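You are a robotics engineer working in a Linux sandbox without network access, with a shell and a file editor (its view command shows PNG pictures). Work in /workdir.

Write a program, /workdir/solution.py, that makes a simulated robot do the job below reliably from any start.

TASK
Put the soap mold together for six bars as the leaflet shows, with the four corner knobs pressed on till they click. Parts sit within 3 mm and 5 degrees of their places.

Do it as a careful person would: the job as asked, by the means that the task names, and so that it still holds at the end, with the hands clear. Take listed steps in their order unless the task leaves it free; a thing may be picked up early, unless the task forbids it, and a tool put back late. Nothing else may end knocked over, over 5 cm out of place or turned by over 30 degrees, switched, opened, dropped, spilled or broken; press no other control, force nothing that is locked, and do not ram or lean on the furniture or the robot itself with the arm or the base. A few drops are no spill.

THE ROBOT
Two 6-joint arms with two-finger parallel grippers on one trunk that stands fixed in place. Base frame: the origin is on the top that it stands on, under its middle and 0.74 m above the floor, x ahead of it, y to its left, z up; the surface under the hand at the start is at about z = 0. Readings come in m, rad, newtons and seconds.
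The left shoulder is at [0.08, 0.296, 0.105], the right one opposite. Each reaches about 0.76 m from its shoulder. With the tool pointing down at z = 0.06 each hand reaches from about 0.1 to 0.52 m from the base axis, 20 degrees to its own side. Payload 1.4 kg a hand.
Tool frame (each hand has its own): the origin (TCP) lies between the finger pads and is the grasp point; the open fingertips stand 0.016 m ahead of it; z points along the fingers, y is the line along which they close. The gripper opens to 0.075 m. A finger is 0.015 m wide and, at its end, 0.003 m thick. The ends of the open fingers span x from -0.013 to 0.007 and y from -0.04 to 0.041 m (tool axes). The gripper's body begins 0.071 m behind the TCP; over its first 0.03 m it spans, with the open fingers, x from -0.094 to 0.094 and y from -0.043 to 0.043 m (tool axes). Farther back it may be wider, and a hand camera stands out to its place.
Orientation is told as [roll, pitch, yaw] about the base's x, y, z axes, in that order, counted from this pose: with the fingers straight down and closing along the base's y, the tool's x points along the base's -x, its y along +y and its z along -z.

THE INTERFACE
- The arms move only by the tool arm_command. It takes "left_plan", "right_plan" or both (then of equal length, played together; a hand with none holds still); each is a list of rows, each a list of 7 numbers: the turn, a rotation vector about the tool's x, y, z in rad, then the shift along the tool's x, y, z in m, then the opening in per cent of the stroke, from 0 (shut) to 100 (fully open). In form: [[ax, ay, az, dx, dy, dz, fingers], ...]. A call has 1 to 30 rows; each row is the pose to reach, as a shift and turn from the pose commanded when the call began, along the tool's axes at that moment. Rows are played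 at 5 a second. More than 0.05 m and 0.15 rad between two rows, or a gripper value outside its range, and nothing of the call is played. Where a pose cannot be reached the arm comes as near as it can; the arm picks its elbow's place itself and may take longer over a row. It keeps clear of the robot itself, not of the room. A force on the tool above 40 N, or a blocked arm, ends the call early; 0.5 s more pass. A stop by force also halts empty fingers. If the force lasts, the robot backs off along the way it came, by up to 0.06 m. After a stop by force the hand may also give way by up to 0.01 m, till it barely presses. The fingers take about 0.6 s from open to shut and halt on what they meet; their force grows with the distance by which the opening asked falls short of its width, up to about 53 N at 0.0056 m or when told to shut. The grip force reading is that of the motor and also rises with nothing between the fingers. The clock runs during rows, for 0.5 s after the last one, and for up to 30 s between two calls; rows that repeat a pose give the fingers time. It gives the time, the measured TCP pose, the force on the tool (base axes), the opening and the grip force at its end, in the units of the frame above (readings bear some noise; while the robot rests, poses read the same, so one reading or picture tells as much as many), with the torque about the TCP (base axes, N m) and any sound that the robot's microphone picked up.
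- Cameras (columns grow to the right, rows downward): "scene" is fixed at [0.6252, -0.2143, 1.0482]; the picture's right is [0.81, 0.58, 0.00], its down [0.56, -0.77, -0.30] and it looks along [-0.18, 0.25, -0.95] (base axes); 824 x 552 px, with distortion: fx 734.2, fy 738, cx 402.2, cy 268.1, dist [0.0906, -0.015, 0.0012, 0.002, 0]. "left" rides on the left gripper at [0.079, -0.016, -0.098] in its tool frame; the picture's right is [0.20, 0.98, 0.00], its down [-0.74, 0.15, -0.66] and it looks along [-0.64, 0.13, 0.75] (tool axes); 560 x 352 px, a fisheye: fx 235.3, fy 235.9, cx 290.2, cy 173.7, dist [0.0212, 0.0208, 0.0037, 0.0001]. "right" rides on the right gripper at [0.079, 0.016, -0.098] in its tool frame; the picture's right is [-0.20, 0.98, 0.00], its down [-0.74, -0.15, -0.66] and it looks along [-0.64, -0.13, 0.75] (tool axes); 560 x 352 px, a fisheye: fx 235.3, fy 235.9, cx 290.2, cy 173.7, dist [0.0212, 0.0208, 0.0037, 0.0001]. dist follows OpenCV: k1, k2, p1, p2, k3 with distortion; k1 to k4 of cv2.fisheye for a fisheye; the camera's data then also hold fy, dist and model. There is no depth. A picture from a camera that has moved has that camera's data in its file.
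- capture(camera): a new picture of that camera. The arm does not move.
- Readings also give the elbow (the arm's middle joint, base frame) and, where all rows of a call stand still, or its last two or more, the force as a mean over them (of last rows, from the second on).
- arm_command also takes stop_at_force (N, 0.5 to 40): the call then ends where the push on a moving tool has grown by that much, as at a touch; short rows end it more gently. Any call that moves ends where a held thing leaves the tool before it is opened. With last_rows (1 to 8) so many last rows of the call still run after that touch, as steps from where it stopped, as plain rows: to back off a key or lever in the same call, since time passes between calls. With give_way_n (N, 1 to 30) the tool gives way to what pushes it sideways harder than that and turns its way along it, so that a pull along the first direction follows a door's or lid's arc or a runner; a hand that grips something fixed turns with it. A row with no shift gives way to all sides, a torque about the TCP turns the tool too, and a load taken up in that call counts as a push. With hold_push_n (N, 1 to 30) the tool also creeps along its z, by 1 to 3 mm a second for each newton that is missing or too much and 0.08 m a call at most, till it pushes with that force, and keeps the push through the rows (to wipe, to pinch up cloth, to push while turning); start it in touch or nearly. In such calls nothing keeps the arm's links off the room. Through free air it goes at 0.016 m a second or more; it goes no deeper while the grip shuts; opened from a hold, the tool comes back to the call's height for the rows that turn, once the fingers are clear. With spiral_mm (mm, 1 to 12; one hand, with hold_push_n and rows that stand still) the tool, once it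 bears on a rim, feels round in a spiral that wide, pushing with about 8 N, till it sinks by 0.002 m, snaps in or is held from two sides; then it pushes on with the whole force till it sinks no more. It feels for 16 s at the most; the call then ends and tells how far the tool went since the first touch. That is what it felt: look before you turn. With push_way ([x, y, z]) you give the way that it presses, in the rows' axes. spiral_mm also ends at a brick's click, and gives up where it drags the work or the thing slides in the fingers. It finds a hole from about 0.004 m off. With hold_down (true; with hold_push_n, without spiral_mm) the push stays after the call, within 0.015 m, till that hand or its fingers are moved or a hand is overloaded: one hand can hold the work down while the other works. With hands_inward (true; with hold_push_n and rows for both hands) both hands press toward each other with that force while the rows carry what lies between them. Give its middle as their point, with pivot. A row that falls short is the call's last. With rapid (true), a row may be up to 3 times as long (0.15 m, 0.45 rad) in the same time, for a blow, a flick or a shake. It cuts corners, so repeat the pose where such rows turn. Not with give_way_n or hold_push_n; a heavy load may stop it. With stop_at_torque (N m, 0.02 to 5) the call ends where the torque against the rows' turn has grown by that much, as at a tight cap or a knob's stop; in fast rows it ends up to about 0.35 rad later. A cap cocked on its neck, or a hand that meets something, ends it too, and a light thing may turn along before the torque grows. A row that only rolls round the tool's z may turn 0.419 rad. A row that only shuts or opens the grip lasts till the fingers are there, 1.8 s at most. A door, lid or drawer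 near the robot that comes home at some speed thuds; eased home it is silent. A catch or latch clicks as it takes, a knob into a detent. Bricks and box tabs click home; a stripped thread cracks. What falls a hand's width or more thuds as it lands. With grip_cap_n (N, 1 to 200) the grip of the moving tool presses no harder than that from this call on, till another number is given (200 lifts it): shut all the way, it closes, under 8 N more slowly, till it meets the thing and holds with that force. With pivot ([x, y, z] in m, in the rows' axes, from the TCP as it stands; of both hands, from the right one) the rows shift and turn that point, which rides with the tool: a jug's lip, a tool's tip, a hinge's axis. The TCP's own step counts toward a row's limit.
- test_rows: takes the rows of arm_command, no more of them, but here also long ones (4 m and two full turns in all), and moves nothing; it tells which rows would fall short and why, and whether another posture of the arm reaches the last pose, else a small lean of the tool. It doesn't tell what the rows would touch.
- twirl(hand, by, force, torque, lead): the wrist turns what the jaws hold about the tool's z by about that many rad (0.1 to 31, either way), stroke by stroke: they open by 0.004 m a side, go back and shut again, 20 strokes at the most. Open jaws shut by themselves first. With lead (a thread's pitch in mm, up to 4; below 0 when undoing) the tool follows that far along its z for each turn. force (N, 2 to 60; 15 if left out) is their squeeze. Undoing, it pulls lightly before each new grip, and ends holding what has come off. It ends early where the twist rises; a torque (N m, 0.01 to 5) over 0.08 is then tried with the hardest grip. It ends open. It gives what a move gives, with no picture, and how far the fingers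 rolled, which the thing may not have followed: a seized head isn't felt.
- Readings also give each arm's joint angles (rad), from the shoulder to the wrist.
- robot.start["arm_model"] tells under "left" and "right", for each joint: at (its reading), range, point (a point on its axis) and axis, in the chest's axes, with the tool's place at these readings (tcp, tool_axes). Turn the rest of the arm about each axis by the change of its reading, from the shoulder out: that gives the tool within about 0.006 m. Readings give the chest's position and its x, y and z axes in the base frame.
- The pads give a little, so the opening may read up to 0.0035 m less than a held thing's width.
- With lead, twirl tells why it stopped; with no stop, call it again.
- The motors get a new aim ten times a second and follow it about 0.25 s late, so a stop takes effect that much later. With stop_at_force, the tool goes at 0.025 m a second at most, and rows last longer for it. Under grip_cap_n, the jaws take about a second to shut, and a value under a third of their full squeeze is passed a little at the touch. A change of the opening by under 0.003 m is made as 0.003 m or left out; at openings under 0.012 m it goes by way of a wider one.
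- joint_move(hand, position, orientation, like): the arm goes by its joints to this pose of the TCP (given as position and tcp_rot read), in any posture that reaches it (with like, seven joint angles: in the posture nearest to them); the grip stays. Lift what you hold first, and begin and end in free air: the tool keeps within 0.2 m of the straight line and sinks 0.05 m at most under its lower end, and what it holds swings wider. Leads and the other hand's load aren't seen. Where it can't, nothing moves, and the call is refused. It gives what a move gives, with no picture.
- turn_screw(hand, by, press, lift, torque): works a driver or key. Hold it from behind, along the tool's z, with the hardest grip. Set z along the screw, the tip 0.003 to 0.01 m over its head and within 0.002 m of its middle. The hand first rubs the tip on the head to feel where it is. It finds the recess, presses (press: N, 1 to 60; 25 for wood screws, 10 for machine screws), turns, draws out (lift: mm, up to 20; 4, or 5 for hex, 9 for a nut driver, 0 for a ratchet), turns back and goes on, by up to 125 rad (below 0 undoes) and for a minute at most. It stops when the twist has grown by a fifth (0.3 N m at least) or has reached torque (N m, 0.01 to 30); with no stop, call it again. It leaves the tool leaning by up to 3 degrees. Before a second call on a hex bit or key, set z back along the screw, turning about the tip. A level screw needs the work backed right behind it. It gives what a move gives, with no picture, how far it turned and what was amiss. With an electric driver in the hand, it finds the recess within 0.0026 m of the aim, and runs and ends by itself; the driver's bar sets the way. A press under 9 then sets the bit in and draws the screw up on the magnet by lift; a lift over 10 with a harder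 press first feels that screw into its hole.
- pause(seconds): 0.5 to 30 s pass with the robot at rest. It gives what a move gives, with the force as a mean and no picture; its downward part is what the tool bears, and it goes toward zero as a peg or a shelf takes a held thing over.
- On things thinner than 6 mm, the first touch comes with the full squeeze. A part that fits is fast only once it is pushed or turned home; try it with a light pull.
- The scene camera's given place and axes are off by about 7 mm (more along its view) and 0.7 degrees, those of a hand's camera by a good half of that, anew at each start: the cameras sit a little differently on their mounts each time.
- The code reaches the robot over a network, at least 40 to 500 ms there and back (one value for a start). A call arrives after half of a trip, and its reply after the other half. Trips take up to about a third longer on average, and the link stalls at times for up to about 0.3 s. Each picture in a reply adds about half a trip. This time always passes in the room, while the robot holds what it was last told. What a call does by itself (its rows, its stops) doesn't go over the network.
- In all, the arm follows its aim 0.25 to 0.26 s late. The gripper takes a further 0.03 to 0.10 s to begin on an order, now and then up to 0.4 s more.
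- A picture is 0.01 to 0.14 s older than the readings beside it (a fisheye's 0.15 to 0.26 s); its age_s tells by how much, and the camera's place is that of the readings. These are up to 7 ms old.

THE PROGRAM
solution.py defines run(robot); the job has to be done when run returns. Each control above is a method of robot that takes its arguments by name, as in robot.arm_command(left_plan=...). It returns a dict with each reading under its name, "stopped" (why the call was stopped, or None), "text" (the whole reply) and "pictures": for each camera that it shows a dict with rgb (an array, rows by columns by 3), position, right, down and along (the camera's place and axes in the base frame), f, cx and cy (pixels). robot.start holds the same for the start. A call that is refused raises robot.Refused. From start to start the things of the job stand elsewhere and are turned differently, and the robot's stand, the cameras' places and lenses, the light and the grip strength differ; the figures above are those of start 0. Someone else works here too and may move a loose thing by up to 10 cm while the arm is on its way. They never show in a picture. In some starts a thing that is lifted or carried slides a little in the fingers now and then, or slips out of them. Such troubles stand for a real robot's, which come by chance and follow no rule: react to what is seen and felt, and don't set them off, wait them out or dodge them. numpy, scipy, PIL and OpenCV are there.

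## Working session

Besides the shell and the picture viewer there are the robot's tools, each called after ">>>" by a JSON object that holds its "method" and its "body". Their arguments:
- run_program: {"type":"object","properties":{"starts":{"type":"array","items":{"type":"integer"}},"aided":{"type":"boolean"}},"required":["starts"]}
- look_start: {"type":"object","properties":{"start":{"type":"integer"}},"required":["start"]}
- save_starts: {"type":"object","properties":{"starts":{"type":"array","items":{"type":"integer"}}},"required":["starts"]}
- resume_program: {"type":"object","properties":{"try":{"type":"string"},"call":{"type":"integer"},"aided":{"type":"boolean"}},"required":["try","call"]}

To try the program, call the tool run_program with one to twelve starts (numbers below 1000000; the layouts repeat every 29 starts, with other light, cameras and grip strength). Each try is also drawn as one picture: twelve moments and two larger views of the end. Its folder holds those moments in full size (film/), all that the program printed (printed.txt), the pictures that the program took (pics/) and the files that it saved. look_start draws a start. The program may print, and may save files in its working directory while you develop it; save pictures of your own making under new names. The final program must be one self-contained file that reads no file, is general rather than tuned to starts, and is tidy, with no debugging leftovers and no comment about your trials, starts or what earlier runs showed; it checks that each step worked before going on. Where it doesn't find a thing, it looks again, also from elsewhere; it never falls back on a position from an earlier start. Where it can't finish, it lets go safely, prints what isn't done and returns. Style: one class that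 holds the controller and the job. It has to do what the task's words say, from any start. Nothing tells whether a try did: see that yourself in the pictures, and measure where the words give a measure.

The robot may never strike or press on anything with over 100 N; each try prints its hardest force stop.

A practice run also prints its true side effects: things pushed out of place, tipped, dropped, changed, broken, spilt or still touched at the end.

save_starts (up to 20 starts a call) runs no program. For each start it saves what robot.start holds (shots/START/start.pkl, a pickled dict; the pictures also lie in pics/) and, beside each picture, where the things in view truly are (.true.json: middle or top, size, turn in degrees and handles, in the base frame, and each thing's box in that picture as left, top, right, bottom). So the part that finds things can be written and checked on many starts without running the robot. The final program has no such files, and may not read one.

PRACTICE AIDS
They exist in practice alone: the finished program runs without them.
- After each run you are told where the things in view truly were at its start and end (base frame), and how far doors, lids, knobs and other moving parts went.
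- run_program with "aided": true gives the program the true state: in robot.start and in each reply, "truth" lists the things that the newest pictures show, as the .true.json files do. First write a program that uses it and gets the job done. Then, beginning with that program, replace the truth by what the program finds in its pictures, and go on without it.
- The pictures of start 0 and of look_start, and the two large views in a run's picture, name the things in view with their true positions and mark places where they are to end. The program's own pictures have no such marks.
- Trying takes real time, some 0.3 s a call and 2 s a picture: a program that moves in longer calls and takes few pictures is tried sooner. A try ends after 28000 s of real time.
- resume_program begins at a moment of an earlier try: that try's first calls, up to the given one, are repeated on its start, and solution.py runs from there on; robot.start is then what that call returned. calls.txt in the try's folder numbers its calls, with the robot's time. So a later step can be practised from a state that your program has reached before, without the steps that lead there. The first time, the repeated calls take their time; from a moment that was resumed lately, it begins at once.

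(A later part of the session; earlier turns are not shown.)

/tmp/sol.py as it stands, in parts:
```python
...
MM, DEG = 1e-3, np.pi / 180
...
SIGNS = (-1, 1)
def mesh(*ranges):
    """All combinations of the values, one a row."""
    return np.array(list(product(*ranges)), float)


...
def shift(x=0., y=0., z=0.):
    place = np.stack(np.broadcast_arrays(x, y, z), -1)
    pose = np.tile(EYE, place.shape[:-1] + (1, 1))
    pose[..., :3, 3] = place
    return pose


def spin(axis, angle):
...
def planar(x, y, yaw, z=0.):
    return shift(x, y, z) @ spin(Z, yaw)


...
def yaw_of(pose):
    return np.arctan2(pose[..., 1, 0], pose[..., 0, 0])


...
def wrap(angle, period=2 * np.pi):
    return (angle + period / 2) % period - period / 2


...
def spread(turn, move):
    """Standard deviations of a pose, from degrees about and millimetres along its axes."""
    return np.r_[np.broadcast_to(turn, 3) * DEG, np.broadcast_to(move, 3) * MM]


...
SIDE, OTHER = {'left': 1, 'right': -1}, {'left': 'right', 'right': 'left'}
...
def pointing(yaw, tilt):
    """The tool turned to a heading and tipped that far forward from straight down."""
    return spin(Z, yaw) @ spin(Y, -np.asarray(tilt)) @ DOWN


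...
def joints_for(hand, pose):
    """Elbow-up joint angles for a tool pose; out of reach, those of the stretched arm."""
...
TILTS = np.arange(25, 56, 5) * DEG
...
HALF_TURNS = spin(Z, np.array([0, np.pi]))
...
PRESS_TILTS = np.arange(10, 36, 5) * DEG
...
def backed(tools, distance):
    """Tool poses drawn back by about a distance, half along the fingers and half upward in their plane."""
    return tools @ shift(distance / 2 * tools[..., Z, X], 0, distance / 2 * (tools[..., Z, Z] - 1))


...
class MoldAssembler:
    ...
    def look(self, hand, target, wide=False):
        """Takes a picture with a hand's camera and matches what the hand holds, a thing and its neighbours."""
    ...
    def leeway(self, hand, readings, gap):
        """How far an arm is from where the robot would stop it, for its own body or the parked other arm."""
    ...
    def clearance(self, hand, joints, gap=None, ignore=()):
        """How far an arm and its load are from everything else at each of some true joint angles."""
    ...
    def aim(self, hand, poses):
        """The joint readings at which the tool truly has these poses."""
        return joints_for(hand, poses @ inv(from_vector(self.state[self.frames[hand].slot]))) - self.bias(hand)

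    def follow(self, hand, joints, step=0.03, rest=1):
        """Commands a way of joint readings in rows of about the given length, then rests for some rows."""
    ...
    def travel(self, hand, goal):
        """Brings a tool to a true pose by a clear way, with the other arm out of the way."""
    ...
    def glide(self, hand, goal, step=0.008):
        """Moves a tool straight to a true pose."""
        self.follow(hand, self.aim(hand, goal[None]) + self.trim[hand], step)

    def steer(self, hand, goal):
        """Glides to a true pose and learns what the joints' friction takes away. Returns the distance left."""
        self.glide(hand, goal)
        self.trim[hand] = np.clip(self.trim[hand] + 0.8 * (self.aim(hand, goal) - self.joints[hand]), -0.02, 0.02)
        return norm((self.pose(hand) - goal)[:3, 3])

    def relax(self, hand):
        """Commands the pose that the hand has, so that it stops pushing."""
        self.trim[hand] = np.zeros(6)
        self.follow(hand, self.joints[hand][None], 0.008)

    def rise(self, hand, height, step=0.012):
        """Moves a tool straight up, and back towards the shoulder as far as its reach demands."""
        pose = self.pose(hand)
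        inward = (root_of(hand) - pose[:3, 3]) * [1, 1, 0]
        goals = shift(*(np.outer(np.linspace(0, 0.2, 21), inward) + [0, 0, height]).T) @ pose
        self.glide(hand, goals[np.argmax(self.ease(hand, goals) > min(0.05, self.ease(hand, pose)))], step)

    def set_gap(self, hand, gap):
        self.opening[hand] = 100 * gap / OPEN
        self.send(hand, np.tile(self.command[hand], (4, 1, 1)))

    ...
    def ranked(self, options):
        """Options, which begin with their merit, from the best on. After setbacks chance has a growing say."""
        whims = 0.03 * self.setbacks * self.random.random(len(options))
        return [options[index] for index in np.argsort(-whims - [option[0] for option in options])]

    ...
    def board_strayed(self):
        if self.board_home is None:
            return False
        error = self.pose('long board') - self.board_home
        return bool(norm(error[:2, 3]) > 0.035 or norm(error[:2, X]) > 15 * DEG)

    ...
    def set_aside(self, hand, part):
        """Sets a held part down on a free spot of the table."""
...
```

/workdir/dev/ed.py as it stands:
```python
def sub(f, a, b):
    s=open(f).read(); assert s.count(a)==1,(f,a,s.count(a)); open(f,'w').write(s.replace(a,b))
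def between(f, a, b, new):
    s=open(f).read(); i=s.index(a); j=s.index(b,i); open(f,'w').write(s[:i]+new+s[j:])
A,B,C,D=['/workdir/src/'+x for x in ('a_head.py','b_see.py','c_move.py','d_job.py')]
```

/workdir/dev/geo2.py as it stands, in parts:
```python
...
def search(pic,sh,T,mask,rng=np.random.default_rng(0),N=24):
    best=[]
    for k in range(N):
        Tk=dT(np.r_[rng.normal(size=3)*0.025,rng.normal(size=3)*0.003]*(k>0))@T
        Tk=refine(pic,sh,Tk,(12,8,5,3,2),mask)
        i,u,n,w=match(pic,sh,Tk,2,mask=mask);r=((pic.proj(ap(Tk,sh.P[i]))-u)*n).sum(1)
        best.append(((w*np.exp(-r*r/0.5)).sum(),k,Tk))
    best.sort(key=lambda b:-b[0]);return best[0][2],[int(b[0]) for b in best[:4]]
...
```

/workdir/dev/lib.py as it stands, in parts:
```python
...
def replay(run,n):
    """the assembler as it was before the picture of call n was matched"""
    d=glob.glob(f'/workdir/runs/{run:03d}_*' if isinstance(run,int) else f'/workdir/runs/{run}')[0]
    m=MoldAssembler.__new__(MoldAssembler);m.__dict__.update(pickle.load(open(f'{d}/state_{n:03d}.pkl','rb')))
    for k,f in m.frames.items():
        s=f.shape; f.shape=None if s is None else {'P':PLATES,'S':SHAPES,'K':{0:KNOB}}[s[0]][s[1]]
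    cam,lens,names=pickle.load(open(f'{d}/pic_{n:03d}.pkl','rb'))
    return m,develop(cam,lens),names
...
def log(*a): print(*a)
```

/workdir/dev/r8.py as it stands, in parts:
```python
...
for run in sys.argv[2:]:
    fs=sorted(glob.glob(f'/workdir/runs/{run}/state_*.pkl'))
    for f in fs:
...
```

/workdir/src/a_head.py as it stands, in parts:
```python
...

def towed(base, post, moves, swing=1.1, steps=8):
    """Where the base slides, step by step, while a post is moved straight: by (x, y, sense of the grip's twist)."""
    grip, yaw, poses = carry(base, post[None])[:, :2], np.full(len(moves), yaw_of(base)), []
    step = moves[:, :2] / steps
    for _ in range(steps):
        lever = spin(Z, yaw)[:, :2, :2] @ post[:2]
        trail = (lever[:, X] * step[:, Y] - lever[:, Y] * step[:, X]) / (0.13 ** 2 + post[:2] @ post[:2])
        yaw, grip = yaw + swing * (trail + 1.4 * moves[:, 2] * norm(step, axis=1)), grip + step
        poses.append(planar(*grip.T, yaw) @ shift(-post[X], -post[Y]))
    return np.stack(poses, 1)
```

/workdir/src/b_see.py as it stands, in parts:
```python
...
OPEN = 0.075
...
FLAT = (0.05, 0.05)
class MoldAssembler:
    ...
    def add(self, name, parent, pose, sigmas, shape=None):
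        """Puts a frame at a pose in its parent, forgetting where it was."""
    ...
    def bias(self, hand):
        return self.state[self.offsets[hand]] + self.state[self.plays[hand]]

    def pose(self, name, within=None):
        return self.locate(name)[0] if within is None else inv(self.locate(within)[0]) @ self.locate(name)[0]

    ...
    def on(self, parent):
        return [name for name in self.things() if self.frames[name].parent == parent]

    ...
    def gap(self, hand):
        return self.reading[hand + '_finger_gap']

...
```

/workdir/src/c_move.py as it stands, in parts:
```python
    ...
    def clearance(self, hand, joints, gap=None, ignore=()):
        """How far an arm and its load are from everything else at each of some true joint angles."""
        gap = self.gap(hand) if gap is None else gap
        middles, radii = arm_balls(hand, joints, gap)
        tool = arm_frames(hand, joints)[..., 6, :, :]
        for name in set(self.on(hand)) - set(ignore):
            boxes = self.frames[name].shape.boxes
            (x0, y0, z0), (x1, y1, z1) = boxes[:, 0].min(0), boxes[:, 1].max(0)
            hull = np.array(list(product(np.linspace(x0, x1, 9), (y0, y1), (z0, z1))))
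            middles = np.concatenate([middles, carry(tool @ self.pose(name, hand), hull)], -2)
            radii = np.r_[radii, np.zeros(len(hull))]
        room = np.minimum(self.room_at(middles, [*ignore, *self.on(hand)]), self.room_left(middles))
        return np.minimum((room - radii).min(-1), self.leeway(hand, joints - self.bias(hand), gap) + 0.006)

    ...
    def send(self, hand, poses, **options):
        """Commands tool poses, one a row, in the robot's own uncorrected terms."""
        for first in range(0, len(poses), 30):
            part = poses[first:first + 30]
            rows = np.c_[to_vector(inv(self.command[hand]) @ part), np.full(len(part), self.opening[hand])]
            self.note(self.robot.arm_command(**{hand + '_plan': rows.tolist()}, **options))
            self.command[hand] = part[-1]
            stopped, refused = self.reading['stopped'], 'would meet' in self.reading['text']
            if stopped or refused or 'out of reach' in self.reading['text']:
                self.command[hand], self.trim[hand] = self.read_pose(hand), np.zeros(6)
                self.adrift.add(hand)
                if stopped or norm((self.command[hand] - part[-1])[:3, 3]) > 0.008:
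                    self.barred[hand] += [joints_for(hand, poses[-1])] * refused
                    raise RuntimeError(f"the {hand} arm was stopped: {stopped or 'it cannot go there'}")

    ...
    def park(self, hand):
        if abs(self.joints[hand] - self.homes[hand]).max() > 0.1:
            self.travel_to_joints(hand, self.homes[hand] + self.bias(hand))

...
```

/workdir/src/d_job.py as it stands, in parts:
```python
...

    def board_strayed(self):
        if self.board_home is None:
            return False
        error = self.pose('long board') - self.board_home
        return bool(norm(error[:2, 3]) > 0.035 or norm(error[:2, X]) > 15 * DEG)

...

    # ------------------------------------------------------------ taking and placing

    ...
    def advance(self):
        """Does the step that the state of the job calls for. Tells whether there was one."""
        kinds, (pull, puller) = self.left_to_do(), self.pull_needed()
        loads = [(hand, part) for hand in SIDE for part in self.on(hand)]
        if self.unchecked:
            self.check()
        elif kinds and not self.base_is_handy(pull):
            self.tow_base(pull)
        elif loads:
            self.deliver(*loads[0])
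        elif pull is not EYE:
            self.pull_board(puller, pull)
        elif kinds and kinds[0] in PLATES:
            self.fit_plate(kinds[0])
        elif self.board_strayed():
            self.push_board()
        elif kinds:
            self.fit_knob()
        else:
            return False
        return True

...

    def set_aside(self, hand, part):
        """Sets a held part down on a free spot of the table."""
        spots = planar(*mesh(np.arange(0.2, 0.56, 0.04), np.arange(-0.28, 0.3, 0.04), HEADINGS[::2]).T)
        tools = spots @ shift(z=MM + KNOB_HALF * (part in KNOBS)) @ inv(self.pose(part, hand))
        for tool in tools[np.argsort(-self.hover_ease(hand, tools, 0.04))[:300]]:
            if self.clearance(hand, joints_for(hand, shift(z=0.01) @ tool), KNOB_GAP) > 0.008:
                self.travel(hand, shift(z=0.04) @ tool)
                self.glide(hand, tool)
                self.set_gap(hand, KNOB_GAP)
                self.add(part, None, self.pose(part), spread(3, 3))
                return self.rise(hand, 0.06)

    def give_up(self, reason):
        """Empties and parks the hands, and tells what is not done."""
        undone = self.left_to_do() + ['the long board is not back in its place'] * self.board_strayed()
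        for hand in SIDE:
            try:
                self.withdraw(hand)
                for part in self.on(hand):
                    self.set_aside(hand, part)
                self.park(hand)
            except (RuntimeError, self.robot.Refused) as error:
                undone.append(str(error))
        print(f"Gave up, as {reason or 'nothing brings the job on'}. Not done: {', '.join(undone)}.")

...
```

```bash
cd /workdir; for d in runs/021_start{7,10,12,20,21,24,3,28} runs/017_start{0,9,13,19,3}; do echo $d $(grep -E "^   pull" $d/log.txt | head -1); grep -E "at base|^   push" $d/log.txt | sed 's/at base.*| long board/lb/; s/| short.*//' | grep -A1 -B1 push | head -3 | tr '\n' ' '; echo; done
```

```text
runs/021_start7 pull [0.65 0.08] -14 from [0.784 0.1 ] 1
   lb [0.66  0.084] -12     push [0.122 0.018 0.   ] 0.07 left [24.999 44.982] 0.16761135779560857 [0. 0.]    lb [0.789 0.068] -1  
runs/021_start10 pull [0.636 0.094] -9 from [0.771 0.087] -3
   lb [0.649 0.099] -7     push [ 0.124 -0.014  0.   ] 0.09 left [15.021 45.011] 0.2046517676706626 [0. 0.]    lb [0.778 0.085] -4  
runs/021_start12 pull [0.62 0.083] -3 from [0.785 0.092] 3
   lb [0.623 0.074] -3     push [0.158 0.022 0.   ] 0.04 left [30.08 44.99] 0.15314847032922277 [-0.008 -0.001]    lb [0.778 0.073] 1  
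runs/021_start20 pull [0.637 0.062] -16 from [0.8 0.087] -7
   lb [0.646 0.067] -16     push [0.156 0.019 0.   ] 0.02 left [24.973 44.986] 0.14714202221709624 [-0.016 -0.002]    lb [0.783 0.037] -10  
runs/021_start21 pull [0.641 0.094] -10 from [0.776 0.095] -7
   lb [0.645 0.085] -9     push [0.133 0.009 0.   ] 0.09 left [14.892 45.006] 0.1923379921873337 [0. 0.]    lb [0.776 0.066] -10  
runs/021_start24 pull [0.621 0.092] -4 from [0.785 0.088] -1
   lb [0.626 0.096] -3     push [ 0.161 -0.01   0.   ] 0.04 left [35.042 44.99 ] 0.1438167109713783 [0. 0.]    lb [0.79  0.084] -3  
runs/021_start3 pull [0.626 0.087] -3 from [0.762 0.079] 12
   lb [0.635 0.082] -2     push [0.123 0.002 0.   ] 0.03 left [34.837 44.95 ] 0.15698529962238686 [-0.008 -0.   ]    lb [0.753 0.083] 10  
runs/021_start28 pull [0.615 0.093] 0 from [0.78 0.082] 12
   lb [0.618 0.095] 1     push [ 0.162 -0.014  0.   ] -0.06 left [35.013 45.011] 0.11184064098202248 [-0.024  0.002]    lb [0.753 0.102] 10  
runs/017_start0 pull [0.649 0.092] -10 from [0.785 0.098] 2
   lb [0.654 0.087] -9     push [0.127 0.014 0.   ] 0.06 left [24.986 45.023] 0.14708176512796287 [0. 0.]    lb [0.78  0.077] -0  
runs/017_start9 pull [0.637 0.11 ] -3 from [0.772 0.111] 0
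   lb [0.638 0.1  ] -3     push [0.129 0.017 0.   ] 0.09 left [14.961 44.99 ] 0.23832342084743177 [0. 0.]    lb [0.768 0.096] -2  
runs/017_start13 pull [0.627 0.083] -6 from [0.748 0.085] 9
   lb [0.638 0.082] -5     push [0.108 0.006 0.   ] 0.09 left [14.976 45.035] 0.19541501467774255 [0. 0.]    lb [0.75  0.081] 7  
runs/017_start19 pull [0.624 0.099] -2 from [0.804 0.1 ] 1
   lb [0.625 0.092] -2     push [0.182 0.006 0.   ] -0.01 left [29.969 45.032] 0.15852836258101408 [-0.024 -0.001]    lb [0.788 0.085] -2  
runs/017_start3 pull [0.626 0.088] -3 from [0.762 0.079] 12
   lb [0.638 0.084] -1     push [ 0.119 -0.001  0.   ] 0.03 left [34.854 44.95 ] 0.15559514339269778 [-0.008  0.   ]    lb [0.751 0.087] 10  
```

```bash
cd /workdir/dev; export OMP_NUM_THREADS=1 OPENBLAS_NUM_THREADS=1; cp -r ../src /tmp/src_021; python3 - <<'EOF'
from ed import *
between(D,"    def board_strayed(self):","    # ------------------------------------------------------------ taking and placing",'''    def straying(self, board):
        """How far a pose of the long board is from its own place, a turn by 30 degrees counting like 5 cm."""
        home = board if self.board_home is None else self.board_home
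        return np.hypot(norm((board - home)[:2, 3]), 0.1 * wrap(yaw_of(board) - yaw_of(home), np.pi))

    def plan_push(self):
        """The hand and the tool's way that push the long board back, and where it will end; or None if none helps."""
        board, options = self.pose('long board'), []
        if self.straying(board) < 0.035:
            return None
        move = (self.board_home - board)[:3, 3]
        front = max(HALF_TURNS, key=lambda turn: (board @ turn)[:3, X] @ move)
        for short in (0, 0.008, 0.016, 0.024):
            ways = [pushed(board @ front, norm(move) - short, turn) for turn in np.arange(-30, 31, 2) * DEG]
            way = min(ways, key=lambda way: self.straying(way[-1]))
            turn, gain = wrap(yaw_of(way[-1]) - yaw_of(way[0])), self.straying(board) - self.straying(way[-1])
            tips = way @ shift(-0.115, np.clip(-0.085 * turn, -0.022, 0.022), 4 * MM)
            tips = np.r_[tips[:1] @ shift(-0.018), tips[1:] @ spin(Z, 0.15 * turn), tips[-1:] @ shift(0.004)]
            for hand, first, last in product(SIDE, PRESS_TILTS, TILTS[:5]):
                tools = tips @ pointing(0, np.linspace(first, last, len(tips))) @ shift(-4 * MM, 0, -16 * MM)
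                ease = min(self.ease(hand, tools).min(), self.ease(hand, shift(z=0.04) @ tools[0]), 0.15)
                if ease > 0.02 and gain > 0.01:
                    room = self.clearance(hand, joints_for(hand, shift(z=0.003) @ tools), OPEN, ['long board']).min()
                    merit = ease + 20 * min(room, 0.002) - 0.1 * (first + last) + 4 * gain
                    options += [(merit, hand, tools, way[-1] @ front)] * int(room > -2 * MM)
        return self.ranked(options)[0][1:] if options else None

    def push_board(self, hand, tools, end):
        """Pushes the long board along a way with the tips of the open fingers."""
        board = self.pose('long board')
        log('   push', hand, np.arccos(-tools[[0, -1], 2, 2]) / DEG, self.ease(hand, tools).min(), 'to', end[:2, 3], round(yaw_of(end) / DEG), 'home', self.board_home[:2, 3], round(yaw_of(self.board_home) / DEG))
        self.opening[hand] = 100
        self.travel(hand, shift(z=0.04) @ tools[0])
        self.look(hand, 'long board')
        tools = self.pose('long board') @ inv(board) @ tools
        self.steer(hand, shift(z=0.01) @ tools[0])
        self.steer(hand, tools[0])
        self.follow(hand, self.aim(hand, tools[1:]) + self.trim[hand], 0.012)
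        self.glide(hand, planar(0, 0, yaw_of(tools[-1])) @ shift(0.02) @ planar(0, 0, -yaw_of(tools[-1])) @ self.pose(hand))
        self.add('long board', None, end, spread(FLAT + (4,), (15, 10, 0.2)))
        self.rise(hand, 0.05)

''')
sub(D,"self.glide(hand, planar(0, 0, yaw_of(tools[-1])) @ shift(0.02) @ planar(0, 0, -yaw_of(tools[-1])) @ self.pose(hand))","self.glide(hand, backed(self.pose(hand), 0.025))")
sub(D,'''        elif self.board_strayed():
            self.push_board()''','''        elif push := self.plan_push():
            self.push_board(*push)''')
sub(D,"['the long board is not back in its place'] * self.board_strayed()","['the long board is not back in its place'] * (self.board_home is not None and bool(self.straying(self.pose('long board')) > 0.05))")
sub(A,'''def towed(base, post''','''def pushed(board, length, turn, steps=8):
    """Where a board slides, step by step, when it is pushed at its back and steered round by a turn at first."""
    poses, step = [board], length / steps
    for turned in np.diff(np.clip(turn, *np.outer(SIGNS, 6 * step * np.arange(steps + 1)))):
        poses.append(poses[-1] @ planar(step, step * turned / 2, turned))
    return np.array(poses)


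def towed(base, post''')
sub(C,"norm((self.command[hand] - part[-1])[:3, 3]) > 0.008:","norm((self.command[hand] - part[-1])[:3, 3]) > 0.015:")
sub(C,"self.leeway(hand, joints - self.bias(hand), gap) + 0.006)","self.leeway(hand, joints - self.bias(hand), gap))")
between(D,"        if abs(self.joints[hand] - self.homes[hand]).max() > 0.1:\n            self.relax(hand)","    def set_aside(",'''        if self.pose(hand)[Z, 3] < 0.15:
            self.relax(hand)
            if not self.on(hand) and self.opening[hand] == 0:
                self.set_gap(hand, min(self.gap(hand) + 0.014, OPEN))
            slants = mesh(*[(-0.6, -0.3, 0, 0.3, 0.6)] * 2, [1])
            ways = shift(*np.multiply.outer(slants.T, (0.015, 0.03, 0.05))) @ self.pose(hand)
            rooms = np.minimum(self.clearance(hand, joints_for(hand, ways)), 0.1 * self.ease(hand, ways)).clip(-1, 0.01)
            merits = 10 * (rooms.sum(1) - 0.01 * norm(slants[:, :2], axis=1))
            self.glide(hand, self.ranked(list(zip(merits, ways[:, -1])))[0][1])
            self.rise(hand, max(0.15 - self.pose(hand)[Z, 3], 0))

''')
EOF
cat > r10.py <<'EOF'
from lib import *
import re
for run in sys.argv[1:]:
    n=int(re.search(r'> push_board #(\d+)',open(f'/workdir/runs/{run}/log.txt').read()).group(1))
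    ns=sorted(int(f[-7:-4]) for f in glob.glob(f'/workdir/runs/{run}/state_*.pkl'))
    m,pic,names=replay(run,min(k for k in ns if k>n))
    for h in SIDE: m.joints[h]=m.homes[h]
    t=time.time();hand,tools,end=m.plan_push();b=m.pose('long board');H=m.board_home
    print(run,hand,b[:2,3],round(yaw_of(b)/DEG),'->',end[:2,3],round(yaw_of(end)/DEG),'home',H[:2,3],round(yaw_of(H)/DEG),round(m.straying(end),3),np.arccos(-tools[[0,-1],2,2])/DEG,m.ease(hand,tools).min().round(2),round(time.time()-t,1))
EOF
python3 r10.py 021_start{7,10,12,20,21,24,3,28} 017_start{0,9,13,19}
```

```text
021_start7 left [0.66  0.084] -12 -> [0.759 0.085] 4 home [0.782 0.102] 1 0.029 [29.999 44.973] 0.14 0.1
021_start10 left [0.649 0.099] -7 -> [0.774 0.088] -5 home [0.773 0.085] -3 0.005 [15.021 45.025] 0.25 0.2
021_start12 left [0.623 0.074] -3 -> [0.758 0.089] 7 home [0.781 0.096] 3 0.025 [35.08  45.078] 0.12 0.1Traceback (most recent call last):
  File "/workdir/dev/r10.py", line 8, in <module>
    t=time.time();hand,tools,end=m.plan_push();b=m.pose('long board');H=m.board_home
                  ^^^^^^^^^^^^^^
TypeError: cannot unpack non-iterable NoneType object
```

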